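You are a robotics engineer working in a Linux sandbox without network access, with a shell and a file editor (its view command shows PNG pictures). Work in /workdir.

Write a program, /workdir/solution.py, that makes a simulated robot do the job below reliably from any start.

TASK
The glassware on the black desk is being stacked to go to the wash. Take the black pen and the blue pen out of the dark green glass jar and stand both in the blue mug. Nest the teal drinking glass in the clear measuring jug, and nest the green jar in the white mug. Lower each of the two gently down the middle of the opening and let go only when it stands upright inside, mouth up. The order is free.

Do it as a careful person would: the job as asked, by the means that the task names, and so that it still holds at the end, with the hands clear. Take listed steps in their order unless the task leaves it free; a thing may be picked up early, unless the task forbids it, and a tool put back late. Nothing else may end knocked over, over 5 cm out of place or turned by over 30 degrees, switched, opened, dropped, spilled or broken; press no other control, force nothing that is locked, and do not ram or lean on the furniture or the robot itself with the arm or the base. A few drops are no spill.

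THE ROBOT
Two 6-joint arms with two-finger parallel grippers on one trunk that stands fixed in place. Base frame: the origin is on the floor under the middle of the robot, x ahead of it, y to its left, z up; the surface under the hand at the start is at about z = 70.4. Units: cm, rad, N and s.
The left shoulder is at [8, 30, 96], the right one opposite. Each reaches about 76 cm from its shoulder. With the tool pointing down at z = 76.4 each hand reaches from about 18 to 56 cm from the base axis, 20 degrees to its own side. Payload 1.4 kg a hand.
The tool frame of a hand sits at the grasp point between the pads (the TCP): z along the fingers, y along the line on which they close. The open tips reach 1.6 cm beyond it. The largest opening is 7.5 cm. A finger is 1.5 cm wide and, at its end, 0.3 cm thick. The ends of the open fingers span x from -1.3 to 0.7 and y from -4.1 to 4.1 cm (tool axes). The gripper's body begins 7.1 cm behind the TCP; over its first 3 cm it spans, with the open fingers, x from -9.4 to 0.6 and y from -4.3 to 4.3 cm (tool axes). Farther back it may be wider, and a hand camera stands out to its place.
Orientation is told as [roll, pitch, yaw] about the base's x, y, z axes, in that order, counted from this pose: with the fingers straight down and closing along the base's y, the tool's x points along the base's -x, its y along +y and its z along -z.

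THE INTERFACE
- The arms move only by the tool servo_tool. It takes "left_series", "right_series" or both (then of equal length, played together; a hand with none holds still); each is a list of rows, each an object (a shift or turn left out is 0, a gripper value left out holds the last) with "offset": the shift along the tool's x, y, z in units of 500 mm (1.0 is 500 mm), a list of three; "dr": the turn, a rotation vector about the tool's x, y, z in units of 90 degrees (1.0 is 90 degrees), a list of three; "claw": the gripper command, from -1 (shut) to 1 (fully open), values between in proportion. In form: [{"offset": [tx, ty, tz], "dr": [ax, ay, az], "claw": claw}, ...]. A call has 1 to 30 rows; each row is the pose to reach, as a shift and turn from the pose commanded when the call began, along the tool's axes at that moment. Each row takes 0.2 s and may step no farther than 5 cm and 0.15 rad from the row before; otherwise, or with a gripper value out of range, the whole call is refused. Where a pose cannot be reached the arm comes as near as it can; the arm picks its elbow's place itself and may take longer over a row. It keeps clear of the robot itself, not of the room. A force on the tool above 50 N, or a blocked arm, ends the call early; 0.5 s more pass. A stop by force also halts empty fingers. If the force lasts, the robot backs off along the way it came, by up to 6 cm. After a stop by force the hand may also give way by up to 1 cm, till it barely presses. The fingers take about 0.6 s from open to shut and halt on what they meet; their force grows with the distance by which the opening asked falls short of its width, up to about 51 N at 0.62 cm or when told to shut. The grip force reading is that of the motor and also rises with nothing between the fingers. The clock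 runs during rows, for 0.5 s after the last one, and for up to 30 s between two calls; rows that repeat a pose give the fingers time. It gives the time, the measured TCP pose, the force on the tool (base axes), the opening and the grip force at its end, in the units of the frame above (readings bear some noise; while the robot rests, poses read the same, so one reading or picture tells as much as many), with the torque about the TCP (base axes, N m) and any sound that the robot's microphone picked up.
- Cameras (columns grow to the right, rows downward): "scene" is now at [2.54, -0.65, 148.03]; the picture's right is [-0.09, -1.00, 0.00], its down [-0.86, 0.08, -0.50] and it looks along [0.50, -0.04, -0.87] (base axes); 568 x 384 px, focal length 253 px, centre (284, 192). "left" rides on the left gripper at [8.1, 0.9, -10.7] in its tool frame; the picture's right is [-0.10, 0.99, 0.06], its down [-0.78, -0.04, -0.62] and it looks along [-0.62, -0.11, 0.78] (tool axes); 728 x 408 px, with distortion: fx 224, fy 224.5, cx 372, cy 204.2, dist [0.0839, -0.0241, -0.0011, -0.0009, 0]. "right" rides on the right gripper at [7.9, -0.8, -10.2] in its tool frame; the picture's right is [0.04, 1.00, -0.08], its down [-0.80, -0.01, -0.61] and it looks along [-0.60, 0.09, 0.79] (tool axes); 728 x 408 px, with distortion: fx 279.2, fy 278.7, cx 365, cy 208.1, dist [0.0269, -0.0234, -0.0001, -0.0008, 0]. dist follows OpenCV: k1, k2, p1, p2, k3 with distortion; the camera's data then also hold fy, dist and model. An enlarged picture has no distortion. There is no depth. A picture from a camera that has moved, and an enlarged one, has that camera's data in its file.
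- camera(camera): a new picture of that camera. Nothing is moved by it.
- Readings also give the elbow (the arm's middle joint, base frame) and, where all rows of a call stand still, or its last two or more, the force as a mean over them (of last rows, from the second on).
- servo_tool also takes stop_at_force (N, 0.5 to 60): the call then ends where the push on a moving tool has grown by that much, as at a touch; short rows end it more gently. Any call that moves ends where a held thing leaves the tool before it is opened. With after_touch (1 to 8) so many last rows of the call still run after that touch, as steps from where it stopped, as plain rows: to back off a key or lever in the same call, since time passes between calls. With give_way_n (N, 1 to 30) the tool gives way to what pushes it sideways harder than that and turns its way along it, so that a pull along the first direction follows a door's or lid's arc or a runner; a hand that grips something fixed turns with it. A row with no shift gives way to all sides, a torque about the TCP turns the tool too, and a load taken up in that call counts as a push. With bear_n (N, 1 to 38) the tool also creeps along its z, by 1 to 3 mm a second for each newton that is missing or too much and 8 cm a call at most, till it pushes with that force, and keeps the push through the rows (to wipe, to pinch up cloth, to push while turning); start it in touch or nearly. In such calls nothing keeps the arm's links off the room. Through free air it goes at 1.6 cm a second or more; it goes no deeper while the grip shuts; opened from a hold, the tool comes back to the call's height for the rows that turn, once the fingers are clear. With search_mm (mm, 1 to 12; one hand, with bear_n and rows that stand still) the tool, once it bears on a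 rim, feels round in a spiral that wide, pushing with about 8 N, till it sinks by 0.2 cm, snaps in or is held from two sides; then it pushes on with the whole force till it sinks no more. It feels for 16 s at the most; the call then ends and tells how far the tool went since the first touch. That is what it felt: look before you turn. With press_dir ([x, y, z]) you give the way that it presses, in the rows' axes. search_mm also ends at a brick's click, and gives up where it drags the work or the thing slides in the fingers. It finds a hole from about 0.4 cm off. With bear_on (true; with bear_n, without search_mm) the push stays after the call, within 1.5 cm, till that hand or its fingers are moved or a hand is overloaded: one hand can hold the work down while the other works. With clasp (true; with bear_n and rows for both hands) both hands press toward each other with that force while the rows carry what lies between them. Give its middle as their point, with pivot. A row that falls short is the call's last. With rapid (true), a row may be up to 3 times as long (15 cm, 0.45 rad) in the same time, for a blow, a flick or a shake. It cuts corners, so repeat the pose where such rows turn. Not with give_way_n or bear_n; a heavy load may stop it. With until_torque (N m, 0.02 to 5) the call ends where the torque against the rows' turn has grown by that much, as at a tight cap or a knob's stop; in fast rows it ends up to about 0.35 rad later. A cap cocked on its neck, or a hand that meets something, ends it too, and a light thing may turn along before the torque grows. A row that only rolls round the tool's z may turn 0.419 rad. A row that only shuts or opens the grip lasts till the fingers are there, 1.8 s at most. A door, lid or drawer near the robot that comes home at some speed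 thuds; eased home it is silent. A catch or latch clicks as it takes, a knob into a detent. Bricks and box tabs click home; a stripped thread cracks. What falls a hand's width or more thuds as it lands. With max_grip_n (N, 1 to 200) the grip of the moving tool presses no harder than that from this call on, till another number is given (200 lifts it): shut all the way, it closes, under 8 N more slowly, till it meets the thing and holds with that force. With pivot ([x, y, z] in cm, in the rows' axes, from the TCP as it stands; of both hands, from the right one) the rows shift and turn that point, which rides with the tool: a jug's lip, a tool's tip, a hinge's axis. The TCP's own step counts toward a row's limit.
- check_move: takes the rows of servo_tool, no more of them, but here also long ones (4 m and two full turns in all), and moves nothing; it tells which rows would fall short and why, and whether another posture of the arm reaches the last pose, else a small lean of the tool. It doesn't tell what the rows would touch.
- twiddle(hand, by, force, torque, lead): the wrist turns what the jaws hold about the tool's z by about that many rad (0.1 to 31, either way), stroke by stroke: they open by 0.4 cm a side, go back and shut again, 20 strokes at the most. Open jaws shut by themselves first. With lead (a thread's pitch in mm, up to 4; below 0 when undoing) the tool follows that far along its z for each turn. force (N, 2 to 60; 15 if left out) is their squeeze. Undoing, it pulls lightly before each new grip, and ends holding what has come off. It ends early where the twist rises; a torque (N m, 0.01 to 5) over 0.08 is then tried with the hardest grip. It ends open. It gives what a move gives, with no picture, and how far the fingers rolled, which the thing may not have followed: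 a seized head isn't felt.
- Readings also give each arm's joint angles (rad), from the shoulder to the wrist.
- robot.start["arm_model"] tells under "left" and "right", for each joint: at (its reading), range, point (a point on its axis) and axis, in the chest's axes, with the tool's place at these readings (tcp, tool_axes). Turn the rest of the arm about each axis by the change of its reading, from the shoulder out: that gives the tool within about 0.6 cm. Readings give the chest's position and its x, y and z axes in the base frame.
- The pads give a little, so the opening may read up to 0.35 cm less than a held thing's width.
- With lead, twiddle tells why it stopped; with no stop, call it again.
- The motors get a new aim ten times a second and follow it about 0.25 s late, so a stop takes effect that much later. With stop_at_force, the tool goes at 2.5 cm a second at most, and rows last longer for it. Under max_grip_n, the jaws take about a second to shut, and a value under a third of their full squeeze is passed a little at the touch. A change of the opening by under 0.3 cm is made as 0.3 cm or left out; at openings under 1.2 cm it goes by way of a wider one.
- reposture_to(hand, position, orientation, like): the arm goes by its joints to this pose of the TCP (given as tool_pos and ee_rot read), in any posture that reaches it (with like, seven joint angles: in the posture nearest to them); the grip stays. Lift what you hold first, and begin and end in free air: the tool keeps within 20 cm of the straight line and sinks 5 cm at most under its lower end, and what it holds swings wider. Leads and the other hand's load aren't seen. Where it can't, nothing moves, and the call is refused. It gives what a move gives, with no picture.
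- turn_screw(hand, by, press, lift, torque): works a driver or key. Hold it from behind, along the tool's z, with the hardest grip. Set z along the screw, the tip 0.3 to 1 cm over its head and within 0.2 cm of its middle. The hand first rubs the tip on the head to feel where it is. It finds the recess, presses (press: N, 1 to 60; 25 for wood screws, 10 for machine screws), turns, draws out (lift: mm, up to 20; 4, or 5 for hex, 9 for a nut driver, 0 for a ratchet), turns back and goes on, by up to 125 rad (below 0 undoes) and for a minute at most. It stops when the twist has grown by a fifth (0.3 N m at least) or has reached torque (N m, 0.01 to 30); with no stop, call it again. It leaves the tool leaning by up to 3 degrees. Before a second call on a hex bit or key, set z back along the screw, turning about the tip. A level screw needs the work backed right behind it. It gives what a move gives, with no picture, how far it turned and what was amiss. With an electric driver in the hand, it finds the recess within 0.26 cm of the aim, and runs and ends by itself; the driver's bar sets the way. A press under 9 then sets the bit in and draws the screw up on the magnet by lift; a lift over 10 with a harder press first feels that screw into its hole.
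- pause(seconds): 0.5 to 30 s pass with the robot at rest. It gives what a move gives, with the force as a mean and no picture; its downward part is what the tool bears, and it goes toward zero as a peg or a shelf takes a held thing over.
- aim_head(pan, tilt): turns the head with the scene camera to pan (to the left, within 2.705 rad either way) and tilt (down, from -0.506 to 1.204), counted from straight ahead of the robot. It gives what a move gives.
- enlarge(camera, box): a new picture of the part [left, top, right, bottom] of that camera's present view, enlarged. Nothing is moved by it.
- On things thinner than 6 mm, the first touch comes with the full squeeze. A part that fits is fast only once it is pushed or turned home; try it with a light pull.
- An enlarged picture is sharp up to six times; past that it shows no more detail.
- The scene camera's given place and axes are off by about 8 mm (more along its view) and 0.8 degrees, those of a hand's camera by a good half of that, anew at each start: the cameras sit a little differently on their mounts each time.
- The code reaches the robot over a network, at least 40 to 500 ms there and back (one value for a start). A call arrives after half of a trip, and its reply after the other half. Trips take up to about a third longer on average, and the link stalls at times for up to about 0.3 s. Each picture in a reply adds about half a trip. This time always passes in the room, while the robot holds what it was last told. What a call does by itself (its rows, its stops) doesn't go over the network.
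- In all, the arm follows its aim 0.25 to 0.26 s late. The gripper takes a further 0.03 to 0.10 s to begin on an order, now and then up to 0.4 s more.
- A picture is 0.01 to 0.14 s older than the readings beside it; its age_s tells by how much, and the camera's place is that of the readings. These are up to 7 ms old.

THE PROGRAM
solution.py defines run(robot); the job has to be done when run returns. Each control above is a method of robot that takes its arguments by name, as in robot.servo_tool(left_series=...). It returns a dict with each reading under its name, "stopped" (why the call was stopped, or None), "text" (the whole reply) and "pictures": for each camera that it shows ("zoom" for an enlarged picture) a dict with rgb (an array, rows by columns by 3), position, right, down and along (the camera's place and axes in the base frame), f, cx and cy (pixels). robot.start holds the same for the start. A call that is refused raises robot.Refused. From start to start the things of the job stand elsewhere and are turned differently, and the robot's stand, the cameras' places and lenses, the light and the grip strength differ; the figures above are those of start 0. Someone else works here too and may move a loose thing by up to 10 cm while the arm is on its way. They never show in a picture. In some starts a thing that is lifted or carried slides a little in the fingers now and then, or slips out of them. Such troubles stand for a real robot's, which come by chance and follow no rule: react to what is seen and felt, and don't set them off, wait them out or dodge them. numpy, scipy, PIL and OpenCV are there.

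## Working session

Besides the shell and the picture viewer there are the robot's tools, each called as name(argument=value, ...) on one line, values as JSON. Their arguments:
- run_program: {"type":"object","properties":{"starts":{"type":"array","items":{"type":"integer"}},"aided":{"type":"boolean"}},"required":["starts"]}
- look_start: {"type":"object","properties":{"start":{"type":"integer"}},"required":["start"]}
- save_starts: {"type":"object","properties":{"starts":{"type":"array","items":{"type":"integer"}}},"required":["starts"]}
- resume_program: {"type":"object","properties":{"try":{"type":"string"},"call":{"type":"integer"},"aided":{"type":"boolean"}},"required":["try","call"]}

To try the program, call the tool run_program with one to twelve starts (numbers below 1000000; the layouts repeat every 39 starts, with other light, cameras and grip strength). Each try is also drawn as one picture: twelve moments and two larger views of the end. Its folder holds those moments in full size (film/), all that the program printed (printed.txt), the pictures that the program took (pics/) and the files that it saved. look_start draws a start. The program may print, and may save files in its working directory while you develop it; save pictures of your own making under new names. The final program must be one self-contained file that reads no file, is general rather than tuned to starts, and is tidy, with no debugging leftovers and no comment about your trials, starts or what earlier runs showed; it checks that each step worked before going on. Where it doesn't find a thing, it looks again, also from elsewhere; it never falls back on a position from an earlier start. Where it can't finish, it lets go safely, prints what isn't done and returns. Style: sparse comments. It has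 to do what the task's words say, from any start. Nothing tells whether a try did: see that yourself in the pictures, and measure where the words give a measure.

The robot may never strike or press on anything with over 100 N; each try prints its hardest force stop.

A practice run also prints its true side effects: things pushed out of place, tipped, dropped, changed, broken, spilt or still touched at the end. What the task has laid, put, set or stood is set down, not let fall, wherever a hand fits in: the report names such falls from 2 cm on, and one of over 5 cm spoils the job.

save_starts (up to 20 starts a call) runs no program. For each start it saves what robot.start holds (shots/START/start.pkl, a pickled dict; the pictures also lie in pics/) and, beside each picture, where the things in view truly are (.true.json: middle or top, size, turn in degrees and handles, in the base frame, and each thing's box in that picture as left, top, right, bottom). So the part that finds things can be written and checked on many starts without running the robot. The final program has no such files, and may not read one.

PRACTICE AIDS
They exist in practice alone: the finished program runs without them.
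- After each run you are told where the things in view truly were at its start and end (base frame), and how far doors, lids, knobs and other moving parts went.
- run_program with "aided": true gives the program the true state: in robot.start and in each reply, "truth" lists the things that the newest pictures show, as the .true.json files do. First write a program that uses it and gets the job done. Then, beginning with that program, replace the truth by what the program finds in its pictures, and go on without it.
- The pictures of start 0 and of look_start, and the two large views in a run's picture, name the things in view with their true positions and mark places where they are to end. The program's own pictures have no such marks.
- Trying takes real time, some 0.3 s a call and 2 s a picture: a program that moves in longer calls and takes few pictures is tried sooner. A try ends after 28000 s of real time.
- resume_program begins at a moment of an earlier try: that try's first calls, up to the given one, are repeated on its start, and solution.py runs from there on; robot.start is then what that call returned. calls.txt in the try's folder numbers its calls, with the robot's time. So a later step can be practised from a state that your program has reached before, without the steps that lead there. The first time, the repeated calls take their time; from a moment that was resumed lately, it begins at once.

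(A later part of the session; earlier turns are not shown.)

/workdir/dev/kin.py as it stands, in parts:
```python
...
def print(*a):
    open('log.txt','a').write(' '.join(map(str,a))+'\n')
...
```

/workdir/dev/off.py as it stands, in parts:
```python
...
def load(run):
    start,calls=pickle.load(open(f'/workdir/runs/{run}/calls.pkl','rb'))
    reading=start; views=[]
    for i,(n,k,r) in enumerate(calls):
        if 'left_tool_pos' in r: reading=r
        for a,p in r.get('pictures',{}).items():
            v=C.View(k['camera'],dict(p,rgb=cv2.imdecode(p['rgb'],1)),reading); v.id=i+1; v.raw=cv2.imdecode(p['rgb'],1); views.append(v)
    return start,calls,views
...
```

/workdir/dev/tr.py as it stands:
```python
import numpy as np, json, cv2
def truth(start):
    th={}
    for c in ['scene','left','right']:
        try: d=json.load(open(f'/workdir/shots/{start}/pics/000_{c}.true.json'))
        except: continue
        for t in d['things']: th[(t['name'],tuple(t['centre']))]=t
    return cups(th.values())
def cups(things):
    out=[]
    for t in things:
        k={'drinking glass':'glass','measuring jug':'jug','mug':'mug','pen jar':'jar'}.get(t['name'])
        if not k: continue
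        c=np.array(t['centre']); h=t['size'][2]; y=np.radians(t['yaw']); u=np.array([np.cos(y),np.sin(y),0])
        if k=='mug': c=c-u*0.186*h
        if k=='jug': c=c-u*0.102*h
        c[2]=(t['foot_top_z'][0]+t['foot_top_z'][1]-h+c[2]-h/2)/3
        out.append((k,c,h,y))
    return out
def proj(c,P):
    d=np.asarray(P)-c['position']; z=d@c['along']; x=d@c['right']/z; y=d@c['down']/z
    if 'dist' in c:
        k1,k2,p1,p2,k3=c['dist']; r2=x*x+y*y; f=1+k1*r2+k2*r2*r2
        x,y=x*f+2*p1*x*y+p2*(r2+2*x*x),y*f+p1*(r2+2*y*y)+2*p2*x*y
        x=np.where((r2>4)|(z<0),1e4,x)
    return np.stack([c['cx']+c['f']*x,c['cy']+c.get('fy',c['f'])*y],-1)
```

```bash
cd /workdir && cat src/g_job.py; cat dev/hook.py dev/ed.py dev/lg.sh dev/sm.sh
```

```text
# --------------------------------------------------------------------------------------- job

WALL_OPENING, PEN_OPENING = 4.0, 2.5
PEN_SEEN, PEN_LEANS = 0.25, (0.17, 0.33, 0.48)


def wall_grips(kind, height, pitches, walls, depths):
    """Tool poses, in the vessel's frame, that pinch its left or right wall at most this deep."""
    shape = SHAPES[kind]
    outer, inner = shape.mouth * height, (shape.mouth - shape.wall) * height
    depths = np.linspace(1, 0.1, 45)[:, None] * depths
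    backs = depths * np.tan(pitches)
    fronts = 1.3 * np.cos(pitches) + ((depths - 1.3 * np.sin(pitches)) * np.tan(0.75 - pitches)).clip(0)
    # The inner finger spans a chord of the rim; squeezed on a long one, the vessel would swing.
    deepest = (backs + fronts < 1.2 * inner).argmax(0), np.arange(len(pitches))
    back, front, depth = backs[deepest], fronts[deepest], depths[deepest]
    middle = (outer + np.sqrt(inner**2 - (back + front)**2 / 4)) / 2
    return (pose(vec(0, walls * middle, height), vec(-walls * (shape.mouth - shape.foot), 0, 0))
            @ tool_pose(vec((back - front) / 2, 0, -depth), 0, pitches) @ pose((-0.5, 0, -1.6)))


def vessel_balls(kind, frame):
    """Balls that cover a vessel, given its scaled pose."""
    radius = SHAPES[kind].mouth * norm(frame[:3, 2])
    return np.c_[apply(frame, vec(0, 0, [0.15, 0.5, 0.85])), np.full(3, radius)]


def pen_clearance(tools, opening, pens, radius):
    """Cost of the fingers or their rail coming near these pens."""
    balls = np.vstack([finger_balls(opening), vec(-0.7, np.arange(-3, 4, 1.5), -7, 1.3), (-0.7, 0, -5, 1.3)])
    gaps = [(segment_gap(apply(tools, balls[:, :3]), pen) - balls[:, 3]).min(-1) - radius for pen in pens]
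    return sum(25 * (1 - gap / 0.7).clip(0)**2 for gap in gaps)


def best_heading(planner, foot, grips, rise, spare):
    """For each grip on a vessel that stands at foot, the best tool pose and its cost."""
    turns = np.arange(-1.32, 1.33, 0.11)
    tools = pose(foot, vec(0, 0, bearing(foot - shoulder(planner.side)) + turns))[:, None] @ grips
    cost = planner.cost(tools, spare) + planner.cost(moved(tools, rise * UP), spare) + 3 * turns[:, None]**2
    return tools[cost.argmin(0), np.arange(len(grips))], cost.min(0)


class Job:
    def __init__(self, robot):
        self.rig = Rig(robot)
        self.world = self.rig.world
        self.troubles = (Setback, robot.Refused)
        self.origins, self.pen_grip, self.done = {}, None, set()

    # Vessels

    def dodge(self, kind, tools):
        """The shift that the fingers need to clear the nest's rim, for tools that seat the vessel."""
        world, edges = self.world, finger_edges('left')[0]
        points = apply(tools, edges - np.sign(edges) * (0, FULL_OPENING / 2 - 0.6, 0)) - world.mouth(NESTS[kind])
        excess = (norm(points[..., :2], axis=-1) - world.bores(NESTS[kind])[1]) * (points[..., 2] < 0.2)
        worst = np.take_along_axis(points, excess.argmax(-1)[..., None, None], -2)[..., 0, :]
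        return -unit(worst * (1, 1, 0)) * excess.max(-1, keepdims=True).clip(0)

    def vessel_grasp(self, kind, pens=()):
        """The best hand and tool pose to take a vessel for its nest, after their cost."""
        world, target, options = self.world, NESTS[kind], []
        pitches, walls, depths = grid(np.arange(0.1, 1.41, 0.05), (1, -1), (2.4, 2.0, 1.6, 1.25))
        grips = wall_grips(kind, world.height(kind), pitches, walls, depths)
        dodges = norm(self.dodge(kind, pose(world.seat(target)) @ grips), axis=1)
        awkward = (25 * (pitches - 0.4)**2 + 150 * (pitches - 0.95).clip(0)**2 + 15 * (2.4 - depths)**2
                   + 50 * dodges**2)
        for side in SIDES:
            planner = self.rig.planner(side, WALL_OPENING, laden=False)
            tools, cost = best_heading(planner, world.foot(kind), grips, 4, [kind])
            cost += awkward + pen_clearance(tools, WALL_OPENING, pens, world.pen_size()[1])
            cost += best_heading(planner, world.seat(target), grips, world.height(target) + 1.5, [kind, target])[1]
            options.append((cost.min(), side, tools[cost.argmin()]))
            log('plan', kind, side, cost.min().round(1), pitches[cost.argmin()].round(2), walls[cost.argmin()], depths[cost.argmin()], dodges[cost.argmin()].round(2))
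        return min(options, key=lambda option: option[0])

    def pick_vessel(self, kind):
        rig, world = self.rig, self.world
        rig.watch((world.middle(kind) + world.middle(NESTS[kind])) / 2)
        rig.locate(NESTS[kind])
        rig.locate(kind)
        (cost, side, tool), foot = self.vessel_grasp(kind, world.mates(None, kind)), world.foot(kind)
        if cost > IMPOSSIBLE:
            raise Setback('the %s is out of reach' % NAMES[kind])
        rig.asked[side] = WALL_OPENING
        rig.travel(side, moved(tool, 4 * UP), [kind])
        rig.settle(side, moved(tool, 4 * UP), 0.3)
        if rig.inspect([kind], 0.3)[1] or norm(world.foot(kind) - foot) > 1.5:
            raise Setback('the %s has been moved' % NAMES[kind])
        tool = moved(tool, world.foot(kind) - foot)
        rig.settle(side, moved(tool, 3.3 * UP), 0.15)
        if rig.descend(side, tool) > 0.7:
            raise Setback('the fingers met the rim of the ' + NAMES[kind])
        rig.settle(side, tool)
        rig.grip(side, 0, max_grip_n=200)
        if not EMPTY < rig.opening(side) < 1.5:
            raise Setback('the fingers missed the ' + NAMES[kind])
        self.origins[kind] = world.foot(kind)
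        world.take(kind, side, rig.tool(side))
        rig.loads[side] = vessel_balls(kind, inv(rig.tool(side)) @ world.frame(kind, rig.tools))
        rig.rise(side, 3.5)

    def track(self, kind, slack, *others):
        """Update a held vessel's pose; return those of the other vessels that are not seen."""
        rig, world = self.rig, self.world
        side = world.held[kind][0]
        if rig.opening(side) < EMPTY:
            raise Setback('the %s slipped out' % NAMES[kind])
        missing = rig.inspect([kind, *others], slack)[1]
        if kind in missing:
            raise Setback('lost sight of the %s in the hand' % NAMES[kind])
        rig.loads[side] = vessel_balls(kind, inv(rig.tool(side)) @ world.frame(kind, rig.tools))
        log('held', kind, world.vessel(kind, rig.tools)[:3, 3] - world.seat(NESTS[kind]), np.degrees(leaning(world.vessel(kind, rig.tools)[:3, 2])), world.state[world.at[kind]], rig.opening(side))
        return missing

    def upright_at(self, kind, foot):
        """The tool pose that holds the vessel upright there."""
        vessel = self.world.vessel(kind, self.rig.tools)
        return (pose(foot) @ inv(pose(vessel[:3, 3], leaning(vessel[:3, 2])))
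                @ self.rig.tool(self.world.held[kind][0]))

    def carry(self, kind, foot, rise, spare=()):
        side, tool = self.world.held[kind][0], self.upright_at(kind, foot)
        grip = inv(pose(foot, (0, 0, bearing(tool[:3, 1]) - np.pi / 2))) @ tool
        tool = best_heading(self.rig.planner(side), foot, grip[None], rise, spare)[0][0]
        self.rig.travel(side, moved(tool, rise * UP), spare)

    def set_down(self, kind, floor):
        """Let go of a vessel that rests at this height."""
        rig, world = self.rig, self.world
        side, (x, y, _) = world.held[kind][0], world.vessel(kind, rig.tools)[:3, 3]
        rig.release(side, rig.opening(side) + 1)
        world.leave(kind, vec(x, y, floor))
        rig.rise(side, 6.5)

    def lower_vessel(self, kind):
        rig, world, target = self.rig, self.world, NESTS[kind]
        side, depth = world.held[kind][0], (world.mouth(target) - world.seat(target))[2]

        def at(rise):
            seated = self.upright_at(kind, world.seat(target))
            return moved(seated, rise * UP + (rise < 2) * self.dodge(kind, seated).clip(-0.8, 0.8))

        def check(slack):
            """The vessel's distance from the nest's axis, its height over the floor, and its tilt."""
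            if self.track(kind, slack, target):
                raise Setback('the %s has been moved' % NAMES[target])
            vessel = world.vessel(kind, rig.tools)
            way = vessel[:3, 3] - world.seat(target)
            return norm(way[:2]), way[2], norm(leaning(vessel[:3, 2]))

        self.track(kind, 0.3)
        rig.locate(target)
        self.carry(kind, world.seat(target), depth + 2.5, [target])
        rig.watch(world.mouth(target))
        check(0.3)
        for count in range(5):
            rig.settle(side, at(depth + 0.8))
            aside, _, tilt = check(0.1)
            if aside < (0.3 if target == 'jug' else 0.11) + 0.02 * count and tilt < 0.025:
                break
        for rise, step in ((depth - 1.5, 0.8), (depth / 2, 1.5), (1.0, 1.5), (-0.35, 0.5)):
            rig.descend(side, at(rise), step)
            aside, above, tilt = check(0.1)
            if aside > 1 + (rise < 2) or above > max(rise, 0) + 0.9 or tilt > 0.1:
                raise Setback('the %s caught in the %s' % (NAMES[kind], NAMES[target]))
        if above > 0.2:
            rig.descend(side, at(-0.35), 0.5)
        self.set_down(kind, world.seat(target)[2])

    def nest(self, kind):
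        rig, world, target = self.rig, self.world, NESTS[kind]
        self.done.discard(kind)
        if kind not in world.held and not world.nested(kind):
            self.pick_vessel(kind)
        if kind in world.held:
            self.lower_vessel(kind)
        rig.watch(world.middle(target))
        offset = world.foot(kind) - world.foot(target)
        views = rig.locate(target)
        world.leave(kind, world.foot(target) + offset)
        if world.confirm(views, [kind], 0.15):
            rig.refind(kind)
            raise Setback('the %s is not in the %s' % (NAMES[kind], NAMES[target]))
        self.done.add(kind)

    # Pens

    def find_pens(self, views, kind):
        """Fit the pens that should stand in this vessel; return those that are not seen there."""
        world, merits = self.world, {}
        names = [name for name in PENS if world.homes[name] == kind]
        for name in names:
            world.pens.pop(name, None)
        for name in names:
            world.pens[name], merits[name] = world.standing_pen(views, name, kind)
        return [name for name in names if merits[name] < PEN_SEEN]

    def pen_grasp(self, side, name):
        """The best tool poses to take a standing pen and draw it out, after their cost."""
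        world, planner = self.world, self.rig.planner(side, PEN_OPENING)
        kind, (foot, top) = world.homes[name], world.pens[name]
        axis, mouth, slopes = unit(top - foot), world.mouth(kind), np.arange(0.1, 1.95, 0.1)
        turns, picks, downs, tips = grid(np.arange(-1.2, 1.21, 0.15), np.arange(len(slopes)),
                                         (1.1, 1.5, 1.9), (0, 0.15, 0.3, 0.45))
        headings, pitches = bearing(top - shoulder(side)) + turns, slopes[picks]
        tools = (pose(top - downs[:, None] * axis, leaning(axis)) @ tool_pose((0, 0, 0), headings, pitches)
                 @ pose(vec(0.15, 0, 0.6 * np.sin(pitches)**2 - 0.95)))
        inside = axis * (mouth[2] - foot[2]) / axis[2]
        # On its way out the pen may tip toward the arm, which then need not reach so far.
        pull = np.array([pose(foot + inside + part / 2 * (mouth - foot - inside),
                              part * tips[:, None] * level(headings - np.pi / 2))
                         @ pose(part * (inside + 2 * axis) - foot - inside) @ tools
                         for part in (0, 0.2, 0.45, 0.7, 1)])
        balls = finger_balls(PEN_OPENING)
        centres = apply(tools, balls[:, :3]) - mouth
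        rim = (np.hypot(norm(centres[..., :2], axis=-1) - world.bores(kind)[1], centres[..., 2].clip(0))
               - balls[:, 3]).min(-1)
        stands = [best_heading(planner, world.seat('blue'), pose((-4 * lean, 0, 0), (0, lean, 0))
                               @ tool_pose((norm(top - foot) - 1.5) * UP, 0, slopes),
                               world.height('blue') + 2, ['blue'])[1] for lean in PEN_LEANS]
        cost = (planner.cost(np.array([tools, moved(tools, 4 * axis), pull[-1]]), [kind]).sum(0)
                + np.min(stands, 0)[picks] + 3 * turns**2 + 20 * tips + 10 * (pitches - 0.5)**2
                + 10 * (1.9 - downs) + 25 * (1 - rim / 0.8).clip(0)**2
                + sum(pen_clearance(tools, opening, world.mates(name, kind), world.pen_size()[1])
                      for opening in (0.5, PEN_OPENING)))
        best = cost.argmin()
        log('plan', name, side, cost[best].round(1), np.array([turns[best], pitches[best], downs[best], tips[best], rim[best]]))
        return cost[best], pull[:, best]

    def pick_pen(self, kind):
        """Draw the handier pen out of this vessel."""
        rig, world = self.rig, self.world
        (cost, (tool, *pull)), side, name = min(
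            ((self.pen_grasp(side, name), side, name) for side in SIDES for name in PENS
             if world.homes[name] == kind), key=lambda option: option[0][0])
        if cost > IMPOSSIBLE:
            raise Setback('the %s is out of reach' % name)
        planned = world.pens[name]
        lift = 4 * unit(planned[1] - planned[0])
        rig.asked[side] = PEN_OPENING
        rig.travel(side, moved(tool, lift), [kind])
        rig.settle(side, moved(tool, lift), 0.3)
        views, missing = rig.inspect([kind], 0.3)
        if missing:
            raise Setback('the %s has been moved' % NAMES[kind])
        ends, merit = world.sighted_pen(views[-1], name)
        shift = (ends[1] - planned[1]) * (merit > PEN_SEEN)
        if norm(shift) > 1.3:
            raise Setback('the %s has moved' % name)
        tool = moved(tool, shift)
        rig.settle(side, moved(tool, lift))
        if rig.descend(side, tool) > 0.7:
            raise Setback('the fingers met something over the ' + name)
        rig.settle(side, tool)
        self.take_pen(side, name)
        for stage in pull:
            rig.nudge(side, moved(stage, shift), pace=1.0)

    def take_pen(self, side, name):
        rig, world = self.rig, self.world
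        rig.grip(side, 0, max_grip_n=25)
        if not 0.35 < rig.opening(side) < 1.45:
            raise Setback('the fingers missed the ' + name)
        self.pen_grip = apply(inv(rig.tool(side)), world.pens.pop(name)) * (1, 0, 1)
        world.homes[name], rig.loads[side] = side, np.c_[along(self.pen_grip, 8), np.ones(8)]

    def pen_stand(self, side, name, kind):
        """The best tool pose that stands the held pen in a vessel, leaning out of the way to the jar."""
        world, planner, grip = self.world, self.rig.planner(side, PEN_OPENING), self.pen_grip
        seat, radius, mates = world.seat(kind), world.pen_size()[1], world.mates(name, kind)
        turns, ways, leans = grid(np.arange(-1.2, 1.21, 0.12), np.arange(16) * np.pi / 8, PEN_LEANS)
        down, depth, (floor, mouth) = grip[0] - grip[1], (world.mouth(kind) - seat)[2], world.bores(kind) - radius
        offsets = np.minimum(mouth - 0.6 - depth * np.tan(leans), 0.8)
        tools = (pose(seat + offsets[:, None] * level(ways), leans[:, None] * level(ways + np.pi / 2))
                 @ tool_pose((0, 0, 0), bearing(seat - shoulder(side)) + turns, np.arctan2(down[0], down[2]))
                 @ pose(-grip[0]))
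        cost = (planner.cost(np.array([tools, moved(tools, (depth + 3) * UP)]), [kind]).sum(0)
                + 3 * turns**2 + 30 * leans + IMPOSSIBLE * (offsets < -floor)
                + pen_clearance(tools, PEN_OPENING, mates, radius))
        pens = apply(tools, along(grip, 12))
        for mate in mates:
            swept = np.concatenate([pens + rise * UP for rise in (0, 3, 6, 9, 12)], 1)
            cost += 40 * (1 - segment_gap(swept, mate).min(1) / 2).clip(0)**2
        if not world.nested('jar'):
            centres, radii = body_balls(*self.vessel_grasp('jar')[1:], WALL_OPENING)
            resting = pens[:, 7:] + 1.5 * level(ways)[:, None]
            cost += 30 * (1 - (norm(resting[:, :, None] - centres, axis=-1) - radii).min((1, 2)) / 5).clip(0)**2
        log('stand', cost.min().round(1), turns[cost.argmin()].round(2), ways[cost.argmin()].round(2), leans[cost.argmin()])
        return tools[cost.argmin()]

    def stand_pen(self, name, kind):
        rig, world, side = self.rig, self.world, self.world.homes[name]
        self.find_pens(rig.locate(kind), kind)
        seat, tool = world.seat(kind), self.pen_stand(side, name, kind)
        rise = world.mouth(kind) - seat + 3 * UP
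        rig.travel(side, moved(tool, rise), [kind])
        rig.watch(world.mouth(kind))
        views, missing = rig.inspect([kind], 0.3, apply(rig.tool(side), self.pen_grip))
        if missing or norm(world.seat(kind) - seat) > 2:
            raise Setback('the %s has been moved' % NAMES[kind])
        if rig.opening(side) < EMPTY:
            raise Setback('the %s slipped out' % name)
        ends, merit = world.held_pen(views, name, rig.tool(side), self.pen_grip)
        slips, axis = apply(inv(rig.tool(side)), ends) - self.pen_grip, unit(np.diff(self.pen_grip, axis=0))
        slips = (slips - slips @ axis.T * axis) * (merit > PEN_SEEN)
        self.pen_grip = self.pen_grip + slips
        log('held pen', merit, slips.ravel(), rig.opening(side))
        if norm(slips[0]) > 2.5:
            raise Setback('the %s has swung in the fingers' % name)
        tool = moved(tool, world.seat(kind) - seat) @ pose(-0.7 * slips[0] - 0.3 * slips[1])
        rig.settle(side, moved(tool, rise), 0.2)
        short = rig.descend(side, moved(tool, 0.8 * UP), 2.5)
        if short > 2.5:
            raise Setback('the %s met something on its way down' % name)
        if not short:
            rig.descend(side, moved(tool, -0.4 * UP), 0.7)
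        rig.release(side, PEN_OPENING)
        world.homes[name], world.pens[name] = kind, apply(tool, self.pen_grip)
        rig.nudge(side, rig.tool(side) @ pose(5 * axis[0]))

    def move_pens(self):
        rig, world = self.rig, self.world
        self.done -= set(PENS)
        while True:
            for name in PENS:
                if world.homes[name] in SIDES:
                    self.stand_pen(name, 'blue')
            if 'blue' in world.homes.values():
                rig.watch(world.mouth('blue'))
                unseen = self.find_pens(rig.locate('blue'), 'blue') and self.find_pens(rig.circle('blue'), 'blue')
                self.done |= {name for name in PENS if world.homes[name] == 'blue' and name not in unseen}
            kinds = set(world.homes.values()) - {'blue'}
            if not kinds:
                return
            kind = kinds.pop()
            self.find_pens(rig.circle(kind), kind)
            self.pick_pen(kind)

    # The whole

    def recover(self):
        """Note what has left the fingers, and lift the hands clear."""
        rig, world = self.rig, self.world
        for side in SIDES:
            if rig.asked[side] == 0:
                rig.grip(side, 0)
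                if rig.loads[side] is None or rig.opening(side) < EMPTY:
                    rig.release(side, rig.opening(side) + 1.5)
                    for kind in list(world.held):
                        world.leave(kind, vec(*world.vessel(kind, rig.tools)[:2, 3], world.desk))
                        if world.nested(kind):
                            world.leave(kind, world.seat(NESTS[kind]))
                    world.homes = {name: 'jar' if home == side else home for name, home in world.homes.items()}
            rig.back_off(side)

    def put_back(self):
        """Return what is still held to where it came from."""
        rig, world = self.rig, self.world
        for kind, (side, _) in list(world.held.items()):
            self.carry(kind, self.origins[kind], 4)
            rig.descend(side, self.upright_at(kind, self.origins[kind] - 0.4 * UP), 0.8)
            self.set_down(kind, world.desk)
        for name in PENS:
            if world.homes[name] in SIDES:
                self.stand_pen(name, 'jar')

    def attempt(self, step, *things):
        for _ in range(5):
            try:
                if self.shaken:
                    self.recover()
                self.shaken = False
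                return step(*things)
            except self.troubles as trouble:
                print(trouble)
                self.shaken = True
        if step != self.put_back:
            self.attempt(self.put_back)

    def work(self):
        self.shaken = False
        self.rig.survey()
        # The second round checks that all still holds, and takes up what is left.
        for _ in range(2):
            self.attempt(self.nest, 'glass')
            self.attempt(self.move_pens)
            self.attempt(self.nest, 'jar')


def run(robot):
    job = Job(robot)
    job.work()
    undone = [NAMES.get(thing, thing) for thing in (*PENS, *NESTS) if thing not in job.done]
    print('Not done: ' + ', '.join(undone) if undone else 'Done.')
"""Development wrapper: logs the program's steps and saves annotated views."""
import sys,time,pickle,traceback,numpy as np,cv2,os,copy
sys.path.insert(0,'/workdir/dev')
import core as C
np.set_printoptions(precision=2,suppress=True,linewidth=200)
LOG=[]; N=[0]; CALLS=[]; RIG=[]
def log(*a): LOG.append(' '.join(map(str,a))); open('log.txt','a').write(LOG[-1]+'\n')
def draw(w,v):
    im=np.clip(255*(v.image[...,::-1]/255)**.7,0,255).astype(np.uint8).copy()
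    im[v.covered>.5]//=np.array([1,1,2],np.uint8)
    for k in v.frames:
        t=w.trace(v,k)
        if len(t.part):
            d,n,c=v.edges(t,3)
            for u,g in zip(t.pixels,(c>0)&(abs(d)<1.3*n)): cv2.circle(im,tuple((u+.5).astype(int)),2,(0,255,0) if g else (0,0,255),-1)
    return im
def wrap(cls,name,after):
    if not hasattr(cls,name): return
    f=getattr(cls,name)
    def g(*a,**k):
        t=time.process_time(); r=f(*a,**k); after(r,time.process_time()-t,*a,**k); return r
    setattr(cls,name,g)
def vinit(r,t,v,*a): v.id=len(CALLS)
wrap(C.View,'__init__',vinit)
def obs(r,t,w,v,kinds=None):
    os.makedirs('v',exist_ok=True); cv2.imwrite(f'v/{v.id:03d}.jpg',draw(w,v))
    log(f'  obs #{v.id}',v.camera,f'f{v.focal:.0f}',' '.join(f'{k}:{s:.2f}/{n}' for k,(s,n) in v.matches.items()),f'desk {w.desk:.2f}',*([np.round(w.state[w.at[v.camera,'rest']]/w.RESIDUAL,1)] if v.camera!='scene' else []),f'{t:.1f}s')
wrap(C.World,'observe',obs)
wrap(C.World,'candidates',lambda r,t,w,v,k:log(f'  cand #{v.id}',k,np.round(r,1).tolist()[:3],f'{t:.1f}s'))
wrap(C.World,'adopt',lambda r,t,w,v,k,p:log('  adopt',k,r))
wrap(C.World,'fit_mount',lambda r,t,w,s,v:log('  mount',s,w.mounts[s]))
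def state(w): return ' '.join(f'{k}{np.r_[w.foot(k),w.height(k)]}' for k in w.known)
def syn(r,t,w,v):
    log('SYNTH',r and (w.synth[:3,3],C.turn_of(w.synth)[2].round(2)),f'{t:.1f}s',state(w))
wrap(C.World,'fit_synth',syn)
wrap(C.Planner,'route',lambda r,t,p,a,b,*x,**k:log('  route',p.side,a[:3,3].round(0),*[x[:3,3].round(0) for x in r],'head %.2f pitch %.2f'%(C.bearing(b[:3,1])-np.pi/2,np.arccos(-b[2,2])),f'{t:.1f}s'))
wrap(C.Rig,'settle',lambda r,t,g,s,goal,*a:log(f'  settled #{len(CALLS)}',s,C.difference(g.tool(s),goal)[0],np.degrees(C.difference(g.tool(s),goal)[1]).round(1),'F',g.reading[s+'_wrist_force']))
wrap(C.Rig,'grip',lambda r,t,g,s,o,**k:log(f'  grip #{len(CALLS)}',s,round(o,2),'->',g.opening(s),g.reading[s+'_grip_force']))
wrap(C.Rig,'__init__',lambda r,t,g,*a:RIG.append(g))
C.print=lambda *a:log(f'>> #{len(CALLS)}',*a); C.log=lambda *a:log(f' . #{len(CALLS)}',*a)
if os.path.exists('/workdir/dev/hook2.py'): exec(open('/workdir/dev/hook2.py').read())
SNAPS=[]
_cf=C.World.confirm
def _g(w,views,kinds,slack): SNAPS.append((len(CALLS),copy.deepcopy(w.__dict__),list(kinds),slack)); return _cf(w,views,kinds,slack)
C.World.confirm=_g
class Proxy:
    def __init__(s,r): s.r=r; s.start=r.start; s.Refused=r.Refused
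    def __getattr__(s,n):
        def f(**k):
            r=getattr(s.r,n)(**k); c=dict(r); c['pictures']={a:dict(p,rgb=cv2.imencode('.png',p['rgb'])[1]) for a,p in r.get('pictures',{}).items()}; CALLS.append((n,k,c))
            if r.get('stopped'): log(f'!! #{len(CALLS)} stopped',r['stopped'])
            for l in r['text'].split('\n'):
                if 'sound' in l or 'heard' in l: log(f'!! #{len(CALLS)}',l)
            return r
        return f
def run(robot):
    t=time.time()
    try: C.run(Proxy(robot))
    except Exception: log(traceback.format_exc()); print(traceback.format_exc()[-200:])
    if RIG: log('END',state(RIG[0].world),f'real {time.time()-t:.0f}s')
    print('\n'.join(l[:90] for l in LOG if l[:2] in('>>','!!'))[-450:])
    pickle.dump(SNAPS,open('snaps.pkl','wb'))
    pickle.dump((robot.start,CALLS),open('calls.pkl','wb'))
def sub(path,old,new,count=1):
    p='/workdir/src/'+path if '/' not in path else path
    s=open(p).read()
    assert s.count(old)>=1, ('missing',old[:60])
    assert count!=1 or s.count(old)==1, ('many',old[:60])
    open(p,'w').write(s.replace(old,new))
def cut(path,start,end,new):
    p='/workdir/src/'+path if '/' not in path else path
    s=open(p).read(); assert s.count(start)==1,('start',start,s.count(start))
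    i=s.index(start); j=len(s) if end is None else s.index(end,i+1)
    open(p,'w').write(s[:i]+new+s[j:])
#!/bin/sh
# lg.sh run from to
awk -v a=$2 -v b=$3 '{ if (match($0,/#[0-9]+/)) n=substr($0,RSTART+1,RLENGTH-1)+0; if (n>=a && n<=b) print }' /workdir/runs/$1/log.txt | sed 's/ desk / d/; s/ [0-9.]*s$//; s/  */ /g; s/\[ /[/g; s/ \]/]/g; s/0\.\([0-9]\)\([0-9]\)\//.\1\2\//g' | cut -c1-${4:-190}
#!/bin/sh
# short summary of runs
for d in /workdir/runs/$1; do echo "== $(basename $d) $(grep -o 'real [0-9]*s' $d/log.txt) grips: $(grep 'grip #' $d/log.txt | awk '$4==0 {printf "%s/%.0f ",$6,$7}') pens: $(grep '^  pen #' $d/log.txt | awk '{printf "%s%.0f ",substr($3,3,1),100*$5}')"; done
```

```bash
cd /workdir && sh dev/sm.sh '01[5678]*'; cat dev/hook2.py; cat dev/off.py; cat > dev/gr.py <<'E'
import pickle,sys
run=sys.argv[1]
st,calls=pickle.load(open(f'/workdir/runs/{run}/calls.pkl','rb'))
for i,(n,k,c) in enumerate(calls):
    if n=='servo_tool' and 'max_grip_n' in k:
        s=[x for x in k if 'series' in x][0]; side=s.split('_')[0]
        print(i+1,side,k['max_grip_n'],[round((r['claw']+1)*3.75,2) for r in k[s]],'t',c['clock']-calls[i-1][2].get('clock',0))
        print('   ',[(calls[j][2].get(side+'_grip_width'),calls[j][2].get(side+'_grip_force')) for j in range(i-1,min(i+40,len(calls))) if calls[j][0]=='servo_tool'][:14])
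E
for r in 018_start9 018_start8 018_start1 018_start17; do python3 dev/gr.py $r; done
```

```text
== 015_start16 real 362s grips: 0.78/40 0.78/39 0.78/39 0.0/42 0.0/42  pens: u73 a78 u60 a66 u81 a48 u62 a76 u81 a51 u63 a74 u66 a63 u88 a74 u73 a62 u87 a74 
== 015_start2 real 889s grips: 0.5/12 0.5/11 0.47/52 0.0/40 0.53/12 0.53/11 0.5/52 0.0/40 0.53/11 0.53/12 0.5/52 0.93/32 0.93/32 0.93/22 0.93/22 0.78/33 0.78/33 0.78/33 0.0/35  pens: u102 a48 u101 a51 u64 u93 a65 a75 u88 a59 u87 a86 
== 015_start25 real 754s grips: 0.53/7 0.53/8 0.46/55 1.07/25 1.07/25 1.04/27 1.04/28 0.64/27 0.64/27 0.64/27  pens: u74 a68 u95 a79 u76 a67 u91 a80 a48 a71 u91 u94 a76 u51 u86 a78 
== 015_start6 real 733s grips: 0.58/6 0.59/7 0.54/54 1.15/23 1.15/24 1.15/23 1.15/23 0.95/6 0.95/6 0.83/54  pens: u89 a97 u85 a79 u90 a96 u91 a94 u89 a96 u82 a78 a68 a80 u92 u84 a87 u50 u101 a77 
== 016_start1 real 538s grips: 0.53/8 0.53/8 0.46/58 1.09/22 1.09/22  pens: u63 a67 a56 a57 a50 u74 u75 u74 u75 u74 
== 016_start11 real 493s grips: 0.76/42 0.76/42 0.76/42  pens: 
== 016_start16 real 864s grips: 0.65/35 0.65/36 0.65/35 1.03/28 1.03/28 1.05/24 1.05/24 0.54/8 0.54/8 0.49/56 0.49/55  pens: u70 a60 a53 a38 a52 u71 u65 a54 u75 u64 a48 
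== 016_start19 real 934s grips: 0.56/8 0.56/8 0.56/9 0.96/29 0.96/30 0.94/31 0.94/31 0.6/7 0.6/7 0.6/7  pens: u68 a48 a61 a37 a53 u67 u64 a59 u68 u63 a47 
== 016_start21 real 1133s grips: 0.57/7 0.6/7 0.54/54 0.99/33 0.99/33 1.02/27 1.02/27 0.69/32 0.69/32 0.69/32 0.0/42 0.96/8 0.96/8 0.9/53 0.87/51 0.72/42 0.69/43  pens: u67 a62 a43 a61 a66 u74 u64 a67 u79 u60 a62 
== 016_start30 real 131s grips:  pens: 
== 016_start36 real 656s grips: 0.54/8 0.54/8 0.54/8 1.1/25 1.1/25  pens: u74 a50 u65 u52 u64 a47 a49 a49 a48 a49 
== 016_start8 real 1142s grips: 0.61/7 0.61/7 0.57/55 1.1/25 1.1/25 1.06/24 1.06/24 0.99/5 0.99/4 0.91/55 0.87/55 0.87/55 0.8/55 0.72/55  pens: u42 a47 a64 a28 a45 u68 u52 a45 u62 u54 a41 
== 017_start11 real 659s grips: 0.42/60 1.08/26 1.06/29 0.6/10  pens: u75 a67 a61 a55 a59 u73 u67 a66 u59 u66 a57 u67 a55 
== 017_start30 real 778s grips: 0.69/10 1.08/23 1.08/25 0.57/7  pens: u71 a69 u66 u44 u68 a73 a69 u76 a46 u73 a45 u73 a43 
== 018_start1 real 738s grips: 0.46/58 1.09/24 1.06/23 1.06/58  pens: u64 a68 a60 a62 a54 u73 u59 a51 u61 u64 a60 u66 a60 
== 018_start17 real 798s grips: 0.51/45 0.97/29 0.97/29 0.47/56  pens: u62 a47 u64 u37 u67 a46 a60 u66 a53 u63 a46 u62 a52 
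== 018_start21 real 784s grips: 0.54/54 0.99/27 1.02/24 0.87/21  pens: u66 a63 a59 a62 a66 u75 u66 a63 u54 u70 a61 u70 a60 
== 018_start36 real 1097s grips: 0.58/50 1.12/23 0.71/23 1.12/24  pens: u74 a50 u66 u43 u65 a48 u64 a50 u63 a50 u63 a50 u63 a52 u64 a53 a70 u62 a50 u60 a47 
== 018_start8 real 750s grips: 0.53/52 1.1/25 1.03/26 1.03/25 1.03/25 1.03/25 1.03/26 0.99/50  pens: u50 a52 a63 a41 a52 u69 u67 a52 a40 a40 u62 u67 a49 u53 a48 
== 018_start9 real 1163s grips: 0.45/56 0.98/31 1.05/28 0.73/15 0.73/15 0.73/15 0.73/15 0.73/14 0.73/15 0.94/53  pens: u65 a48 u61 u48 u69 a57 a56 u69 a42 u42 a57 u65 a57 
def fp(r,t,w,views,name,*a):
    e,m=r; ims=[]
    for v in views:
        im=np.clip(255*(v.image[...,::-1]/255)**.7,0,255).astype(np.uint8).copy()
        for u in v.project(C.along(e,22)): cv2.circle(im,tuple((u+.5).clip(-99,9999).astype(int)),1,(0,0,255),-1)
        ims.append(cv2.resize(im,(im.shape[1]*384//im.shape[0],384)))
    cv2.imwrite(f'v/p{views[0].id:03d}_{name[:4]}.jpg',np.hstack(ims))
    log(f'  pen #{views[0].id}',name,f'{m:.2f}',e.ravel(),'lean %.0f'%np.degrees(np.arccos(C.unit(e[1]-e[0])[2])),[(round(float(a[0]),1),int(b[0])) for a,b in (v.pen_evidence(name,e[None],w.pen_size()[1]) for v in views)],f'{t:.1f}s')
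wrap(C.World,'fit_pen',fp)
import sys,pickle,numpy as np,cv2
sys.path.insert(0,'/workdir/dev')
import core as C
from tr import truth
np.set_printoptions(precision=2,suppress=True,linewidth=200)
def load(run):
    start,calls=pickle.load(open(f'/workdir/runs/{run}/calls.pkl','rb'))
    reading=start; views=[]
    for i,(n,k,r) in enumerate(calls):
        if 'left_tool_pos' in r: reading=r
        for a,p in r.get('pictures',{}).items():
            v=C.View(k['camera'],dict(p,rgb=cv2.imdecode(p['rgb'],1)),reading); v.id=i+1; v.raw=cv2.imdecode(p['rgb'],1); views.append(v)
    return start,calls,views
class End(BaseException): pass
class Replay:
    class Refused(Exception): pass
    def __init__(s,run,until=10**9):
        s.start,s.calls=pickle.load(open(f'/workdir/runs/{run}/calls.pkl','rb')); s.i=0; s.until=until
    def __getattr__(s,n):
        def f(**k):
            if s.i>=min(len(s.calls),s.until) or s.calls[s.i][0]!=n: raise End(s.i)
            r=dict(s.calls[s.i][2]); s.i+=1
            r['pictures']={a:dict(p,rgb=cv2.imdecode(p['rgb'],1)) for a,p in r['pictures'].items()}
            return r
        return f
47 right 200 [3.5, 3.0, 2.5, 2.0, 1.5, 1.0, 0.5, 0.0, 0.0, 0.0, 0.0, 0.0] t 4.5
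    [(3.99, 0.1), (0.45, 56.1), (0.45, 56.2), (0.45, 56.4), (0.45, 56.0), (0.45, 55.5), (0.45, 56.2), (0.45, 55.8), (0.45, 55.5), (0.45, 56.2), (0.45, 56.0), (0.45, 55.9), (0.45, 55.9), (0.45, 56.1)]
128 left 25 [2.0, 1.5, 1.0, 0.5, 0.0, 0.0, 0.0, 0.0, 0.0] t 2.9000000000000057
    [(2.55, 0.0), (0.98, 31.0), (0.98, 30.5), (0.98, 30.9), (0.98, 30.9), (0.98, 31.3), (0.98, 30.8), (0.98, 30.7), (0.98, 31.0), (0.98, 31.1), (0.98, 30.8), (0.98, 30.7), (0.98, 30.8), (0.98, 30.7)]
174 left 25 [2.0, 1.5, 1.0, 0.5, 0.0, 0.0, 0.0, 0.0, 0.0] t 2.6999999999999886
    [(2.48, 0.1), (1.05, 28.1), (1.01, 27.4), (1.01, 27.8), (1.01, 27.7), (1.01, 27.9), (1.01, 27.0), (1.01, 27.7), (1.01, 27.6), (1.01, 27.7), (1.01, 27.2), (1.01, 27.6), (1.01, 27.6), (1.01, 27.4)]
216 left 200 [3.5, 3.0, 2.5, 2.0, 1.5, 1.0, 0.5, 0.0, 0.0, 0.0, 0.0, 0.0] t 8.199999999999989
    [(4.03, 0.1), (0.73, 15.2), (0.73, 15.1), (0.73, 15.0), (0.73, 14.6), (0.73, 14.8), (0.73, 15.1), (0.73, 15.0), (0.73, 14.9), (0.73, 14.8), (0.73, 14.7), (0.73, 15.1), (0.73, 15.0), (0.73, 15.3)]
430 left 200 [3.5, 3.0, 2.5, 2.0, 1.5, 1.0, 0.5, 0.0, 0.0, 0.0, 0.0, 0.0] t 3.5
    [(4.03, 0.1), (0.94, 52.6), (0.94, 52.9), (0.94, 52.8), (0.94, 52.6), (0.94, 51.7), (0.94, 52.2), (0.94, 51.5), (0.94, 51.5), (0.94, 51.6), (0.94, 51.5), (0.94, 51.7), (0.94, 51.7), (0.94, 51.6)]
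52 right 200 [3.5, 3.0, 2.5, 2.0, 1.5, 1.0, 0.5, 0.0, 0.0, 0.0, 0.0, 0.0] t 3.8999999999999986
    [(3.99, 0.0), (0.53, 51.7), (0.53, 51.4), (0.53, 51.1), (0.53, 51.4), (0.53, 52.2), (0.53, 51.8), (0.53, 51.6), (0.53, 51.5), (0.53, 51.4), (0.53, 51.8), (0.53, 51.4), (0.53, 52.0), (0.53, 51.5)]
125 left 25 [2.0, 1.5, 1.0, 0.5, 0.0, 0.0, 0.0, 0.0, 0.0] t 3.0
    [(2.51, 0.0), (1.1, 25.0), (1.1, 24.7), (1.1, 24.8), (1.1, 24.4), (1.1, 24.6), (1.1, 24.9), (1.06, 24.4), (1.06, 25.0), (1.06, 24.9), (1.06, 24.8), (1.06, 24.7), (1.06, 24.4), (1.06, 24.4)]
171 left 25 [2.0, 1.5, 1.0, 0.5, 0.0, 0.0, 0.0, 0.0, 0.0] t 2.5999999999999943
    [(2.47, 0.0), (1.03, 25.5), (1.03, 25.9), (1.03, 25.1), (1.03, 24.9), (1.03, 25.4), (1.03, 25.1), (1.03, 24.9), (1.03, 24.8), (1.03, 25.1), (1.03, 25.0), (1.03, 24.7), (1.03, 25.0)]
270 right 200 [3.5, 3.0, 2.5, 2.0, 1.5, 1.0, 0.5, 0.0, 0.0, 0.0, 0.0, 0.0] t 3.1000000000000227
    [(4.03, 0.1), (0.99, 50.3), (0.99, 50.7), (0.99, 50.5), (0.99, 49.7), (0.99, 49.8), (0.99, 49.3), (0.99, 49.3), (0.99, 50.1), (0.99, 49.7), (0.99, 49.4), (0.99, 49.8), (0.99, 49.3), (0.99, 49.2)]
50 left 200 [3.5, 3.0, 2.5, 2.0, 1.5, 1.0, 0.5, 0.0, 0.0, 0.0, 0.0, 0.0] t 3.799999999999997
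    [(3.99, 0.3), (0.46, 58.0), (0.46, 57.9), (0.46, 57.9), (0.43, 57.4), (0.43, 58.0), (0.43, 58.0), (0.43, 57.9), (0.43, 57.4), (0.43, 57.9), (0.43, 57.7), (0.43, 57.8), (0.43, 58.1), (0.43, 57.3)]
123 left 25 [2.0, 1.5, 1.0, 0.5, 0.0, 0.0, 0.0, 0.0, 0.0] t 2.6000000000000227
    [(2.54, 0.1), (1.09, 24.5), (1.09, 23.8), (1.09, 24.7), (1.09, 24.4), (1.09, 24.4), (1.09, 24.3), (1.09, 24.1), (1.09, 24.6), (1.09, 23.5), (1.09, 23.9), (1.09, 23.4), (1.09, 23.9), (1.09, 24.3)]
168 left 25 [2.0, 1.5, 1.0, 0.5, 0.0, 0.0, 0.0, 0.0, 0.0] t 2.6999999999999886
    [(2.48, 0.0), (1.06, 22.7), (1.06, 22.9), (1.06, 22.5), (1.06, 22.8), (1.06, 23.0), (1.06, 22.4), (1.06, 22.1), (1.06, 22.6), (1.06, 22.1), (1.06, 22.4), (1.06, 22.1), (1.06, 22.7), (1.06, 22.8)]
212 left 200 [3.5, 3.0, 2.5, 2.0, 1.5, 1.0, 0.5, 0.0, 0.0, 0.0, 0.0, 0.0] t 3.3000000000000114
    [(4.03, 0.1), (1.06, 57.9), (1.02, 57.4), (0.99, 56.6), (0.99, 56.4), (0.99, 56.3), (0.99, 56.8), (0.99, 56.0), (0.99, 56.7), (0.99, 56.9), (0.99, 56.5), (0.99, 56.3), (0.99, 56.1), (0.99, 56.4)]
53 right 200 [3.5, 3.0, 2.5, 2.0, 1.5, 1.0, 0.5, 0.0, 0.0, 0.0, 0.0, 0.0] t 4.200000000000003
    [(4.02, 0.1), (0.51, 45.4), (0.47, 46.3), (0.47, 45.3), (0.47, 45.1), (0.47, 45.0), (0.47, 45.2), (0.47, 44.9), (0.47, 45.4), (0.47, 45.8), (0.47, 45.4), (0.47, 45.0), (0.47, 45.3), (0.47, 45.3)]
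123 left 25 [2.0, 1.5, 1.0, 0.5, 0.0, 0.0, 0.0, 0.0, 0.0] t 3.0999999999999943
    [(2.54, 0.1), (0.97, 29.0), (0.97, 29.4), (0.97, 29.3), (0.97, 29.8), (0.97, 29.4), (0.97, 29.2), (0.97, 29.2), (0.97, 29.2), (0.97, 28.8), (0.97, 29.4), (0.97, 29.0), (0.97, 29.0), (0.97, 28.9)]
171 left 25 [2.0, 1.5, 1.0, 0.5, 0.0, 0.0, 0.0, 0.0, 0.0] t 2.8000000000000114
    [(2.46, 0.1), (0.97, 29.4), (0.97, 28.9), (0.97, 28.9), (0.97, 29.2), (0.97, 28.9), (0.97, 28.7), (0.97, 29.4), (0.97, 29.0), (0.97, 29.3), (0.97, 29.3), (0.97, 29.6), (0.97, 29.1), (0.97, 29.4)]
213 left 200 [3.5, 3.0, 2.5, 2.0, 1.5, 1.0, 0.5, 0.0, 0.0, 0.0, 0.0, 0.0] t 4.199999999999989
    [(3.98, 0.0), (0.47, 56.1), (0.47, 56.0), (0.47, 56.5), (0.43, 56.4), (0.43, 56.2), (0.43, 55.7), (0.43, 56.1), (0.43, 56.2), (0.43, 55.9), (0.43, 56.6), (0.43, 55.6), (0.43, 56.0), (0.43, 55.9)]
```

```bash
cd /workdir && sed -n 214,219p runs/018_start9/calls.txt | cut -c1-200; cat > solution.py <<'E'
def run(robot):
    def g(o, n=4, **k):
        r=robot.servo_tool(left_series=[{'claw':2*o/7.5-1}]*n, **k)
        print(o,k,r['left_grip_width'],r['left_grip_force'],r['clock'])
    print(robot.start['left_grip_width'],robot.start['left_grip_force'])
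    g(0,max_grip_n=199)
    g(0.1)
    g(0)
    g(1.3)
    g(0,max_grip_n=200)
    g(1.6)
    g(0,max_grip_n=200)
    g(1.3)
    g(0,max_grip_n=40)
    g(1.3)
    g(0,max_grip_n=200)
E
```

```text
214 304.5 s servo_tool
215 305.7 s servo_tool
216 313.9 s servo_tool
217 315.4 s servo_tool
218 317.7 s servo_tool
219 317.8 s enlarge
```

resume_program(try="018_start9", call=216)

```text
start 9: the program ran to its end; ended at 342 s after 11 calls; force stops 0; side effects: pen jar is still touched; picture: runs/019_start9/film.png
truly, at the start (base frame, cm): 
truly, at the end (base frame, cm): pen middle [56.8, 2.2, 84.7], turned 10.0 degrees; mug middle [55.0, 2.5, 82.2], turned -142.0 degrees; pen middle [57.7, 2.9, 84.6], turned 72.0 degrees; drinking glass middle [45.3, -13.8, 84.2], turned 91.0 degrees; measuring jug middle [46.6, -13.8, 84.5], turned 6.0 degrees; pen jar middle [72.8, 9.0, 83.5], turned 69.0 degrees; mug middle [37.8, 5.0, 82.2], turned 98.0 degrees; coiled data cable middle [60.7, -12.2, 77.6]; synthesizer tempo knob middle [65.0, 30.2, 97.8], turned to 0.0 degrees (shut 0.0, open 270.0); synthesizer volume knob middle [59.5, 29.4, 93.3], turned to 0.0 degrees (shut 0.0, open 270.0); synthesizer high a sharp key middle [51.8, 27.5, 89.2], turned to -0.0 degrees (shut 0.0, open 4.0); synthesizer high g sharp key middle [51.8, 29.9, 89.2], turned to -0.0 degrees (shut 0.0, open 4.0); synthesizer spread knob middle [65.0, 35.1, 97.8], turned to 270.0 degrees (shut 0.0, open 270.0); synthesizer high b key middle [47.3, 26.2, 88.3], turned to -0.0 degrees (shut 0.0, open 4.0); synthesizer release knob middle [59.4, 35.8, 93.3], turned to 0.0 degrees (shut 0.0, open 270.0); modular synth pan knob middle [82.7, 22.5, 114.8], turned to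 135.0 degrees (shut 0.0, open 270.0)
truly, parts that move: synthesizer high g key turns from 0 (shut) to 4 (open) degrees: -0 at the start, -0 to -0 on the way, -0 at the end; synthesizer high f key turns from 0 (shut) to 4 (open) degrees: -0 at the start, -0 to -0 on the way, -0 at the end; synthesizer high a key turns from 0 (shut) to 4 (open) degrees: -0 at the start, -0 to -0 on the way, -0 at the end; synthesizer high e key turns from 0 (shut) to 4 (open) degrees: -0 at the start, -0 to -0 on the way, -0 at the end; synthesizer high b key turns from 0 (shut) to 4 (open) degrees: -0 at the start, -0 to -0 on the way, -0 at the end; synthesizer mid b key turns from 0 (shut) to 4 (open) degrees: -0 at the start, -0 to -0 on the way, -0 at the end; synthesizer high f sharp key turns from 0 (shut) to 4 (open) degrees: -0 at the start, -0 to -0 on the way, -0 at the end; synthesizer high g sharp key turns from 0 (shut) to 4 (open) degrees: -0 at the start, -0 to -0 on the way, -0 at the end
0.73 15.0
0 {'max_grip_n': 199} 0.73 15.1 315.4
0.1 {} 0.73 14.5 321.6
0 {} 0.73 14.5 327.9
1.3 {} 1.33 0.1 329.6
0 {'max_grip_n': 200} 0.66 55.9 331.3
1.6 {} 1.65 0.1 332.9
0 {'max_grip_n': 200} 0.63 56.6 334.8
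1.3 {} 1.33 0.0 336.4
0 {'max_grip_n': 40} 0.63 47.3 338.1
1.3 {} 1.33 0.2 339.8
0 {'max_grip_n': 200} 0.59 56.1 341.5
```

```bash
cd /workdir && cat dev/fh.py dev/ins.py dev/tr.py; ls runs; du -sh runs; df -h /workdir | tail -1
```

```text
from off import *
from tr import cups
import copy
C.log=lambda *a:None
def snaps(run):
    start,calls,views=load(run); V={v.id:v for v in views}
    for i,d,kinds,slack in pickle.load(open(f'/workdir/runs/{run}/snaps.pkl','rb')):
        if i-2 in V and i-1 in V and i in V:
            w=C.World(); w.__dict__.update(d); yield i,w,[V[i-2],V[i-1],V[i]],kinds,slack,calls
def err(w,kind,vs,calls,i):
    th=sum([calls[j][2].get('truth',[]) for j in range(i-3,i)],[])
    me=[t for t in th if t['name']==dict(jar='pen jar',glass='drinking glass')[kind]]
    ns=[x for x in cups(th) if C.norm(x[1]-w.foot(C.NESTS[kind]))<3 and x[0] in('mug','jug')]
    if not me or not ns: return np.full(4,np.nan)
    F=w.frame(kind,vs[0].tools)
    return np.r_[C.apply(F,[[0,0,.5]])[0]-w.foot(C.NESTS[kind])-(me[0]['centre']-ns[0][1]),np.degrees(C.norm(C.leaning(C.unit(F[:3,2]))))-me[0]['tilt']]
if __name__=='__main__':
  for run in sys.argv[1:]:
    run,_,pick=run.partition(':')
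    for i,w,vs,kinds,slack,calls in snaps(run):
        if str(i) not in pick.split(','): continue
        kind=kinds[0]; side=w.held[kind][0]; w.last_tools=vs[0].tools
        w.loosen((side,'rest'),[.5]*3+[.03]*3); w.jiggle(kind,.3,.06)
        for v in vs: w.observe(v)
        P=C.posture(side,vs[0].tools[side]); r=w.state[w.at[side,'rest']]
        print(i,{k:round(float(s),2) for k,(s,n) in vs[2].matches.items()},'rest',r[:3],np.degrees(r[3:]),'joints',np.degrees(r@np.linalg.inv(C.jacobian(side,vs[0].tools[side]))).round(1),'grip',w.state[w.at[kind]][:5],'err',err(w,kind,vs,calls,i),np.array(vs[0].reading[side+'_joint angles']))
"""estimated vs true offset of a held vessel's middle from its nest's axis"""
import pickle,sys,glob,os,re,numpy as np
from tr import cups
np.set_printoptions(precision=2,suppress=True,linewidth=200,sign=' ',floatmode='fixed')
for d in sorted(sum([glob.glob('/workdir/runs/'+a) for a in sys.argv[1:]],[])):
    start,calls=pickle.load(open(d+'/calls.pkl','rb')); n0=0
    for l in open(d+'/log.txt'):
        m=re.match(r' \. #(\d+) held (jar|glass) \[(.*?)\] \[(.*?)\] \[(.*?)\]',l)
        if not m: continue
        i,kind=int(m[1]),m[2]; off,lean,st=[np.array(m[j].split(),float) for j in (3,4,5)]
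        if np.hypot(*off[:2])>2: continue
        T={}
        for j in range(i-3,i):
            for t in calls[j][2].get('truth',[]): T[t['name'],round(t['centre'][0]/4),round(t['centre'][1]/4)]=t
        me=[t for t in T.values() if t['name']==dict(jar='pen jar',glass='drinking glass')[kind]]
        if not me: continue
        me=me[0]; c=np.array(me['centre'])
        ns=[x for x in cups(T.values()) if x[0]==dict(jar='mug',glass='jug')[kind] and np.hypot(*(x[1]-c)[:2])<3]
        if not ns: continue
        lean=np.radians(lean); est=off[:2]+st[5]/2*np.array([lean[1],-lean[0]]); true=(c-ns[0][1])[:2]
        zt=me['foot_top_z'][0]-ns[0][1][2]-dict(jar=.105,glass=.03)[kind]*ns[0][2]
        print(os.path.basename(d)[:3]+os.path.basename(d)[9:].rjust(4),i,kind[0],'z %.1f/%.1f'%(off[2],zt),'true',true,'err',est-true,'tilt %.1f/%s'%(np.degrees(np.hypot(*lean[:2])),me.get('tilt')))
import numpy as np, json, cv2
def truth(start):
    th={}
    for c in ['scene','left','right']:
        try: d=json.load(open(f'/workdir/shots/{start}/pics/000_{c}.true.json'))
        except: continue
        for t in d['things']: th[(t['name'],tuple(t['centre']))]=t
    return cups(th.values())
def cups(things):
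    out=[]
    for t in things:
        k={'drinking glass':'glass','measuring jug':'jug','mug':'mug','pen jar':'jar'}.get(t['name'])
        if not k: continue
        c=np.array(t['centre']); h=t['size'][2]; y=np.radians(t['yaw']); u=np.array([np.cos(y),np.sin(y),0])
        if k=='mug': c=c-u*0.186*h
        if k=='jug': c=c-u*0.102*h
        c[2]=(t['foot_top_z'][0]+t['foot_top_z'][1]-h+c[2]-h/2)/3
        out.append((k,c,h,y))
    return out
def proj(c,P):
    d=np.asarray(P)-c['position']; z=d@c['along']; x=d@c['right']/z; y=d@c['down']/z
    if 'dist' in c:
        k1,k2,p1,p2,k3=c['dist']; r2=x*x+y*y; f=1+k1*r2+k2*r2*r2
        x,y=x*f+2*p1*x*y+p2*(r2+2*x*x),y*f+p1*(r2+2*y*y)+2*p2*x*y
        x=np.where((r2>4)|(z<0),1e4,x)
    return np.stack([c['cx']+c['f']*x,c['cy']+c.get('fy',c['f'])*y],-1)
003_start10
004_start3
004_start8
005_start20
006_start0
006_start16
007_start0
008_start0
009_start0
010_start0
011_start0
012_start0
012_start2
013_start2
013_start33
013_start6
013_start8
014_start25
015_start16
015_start2
015_start25
015_start6
016_start1
016_start11
016_start16
016_start19
016_start21
016_start30
016_start36
016_start8
017_start11
017_start30
018_start1
018_start17
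018_start21
018_start36
018_start8
018_start9
019_start9
3.6G	runs
/dev/vda        252G  5.3G   76G   7% /
```

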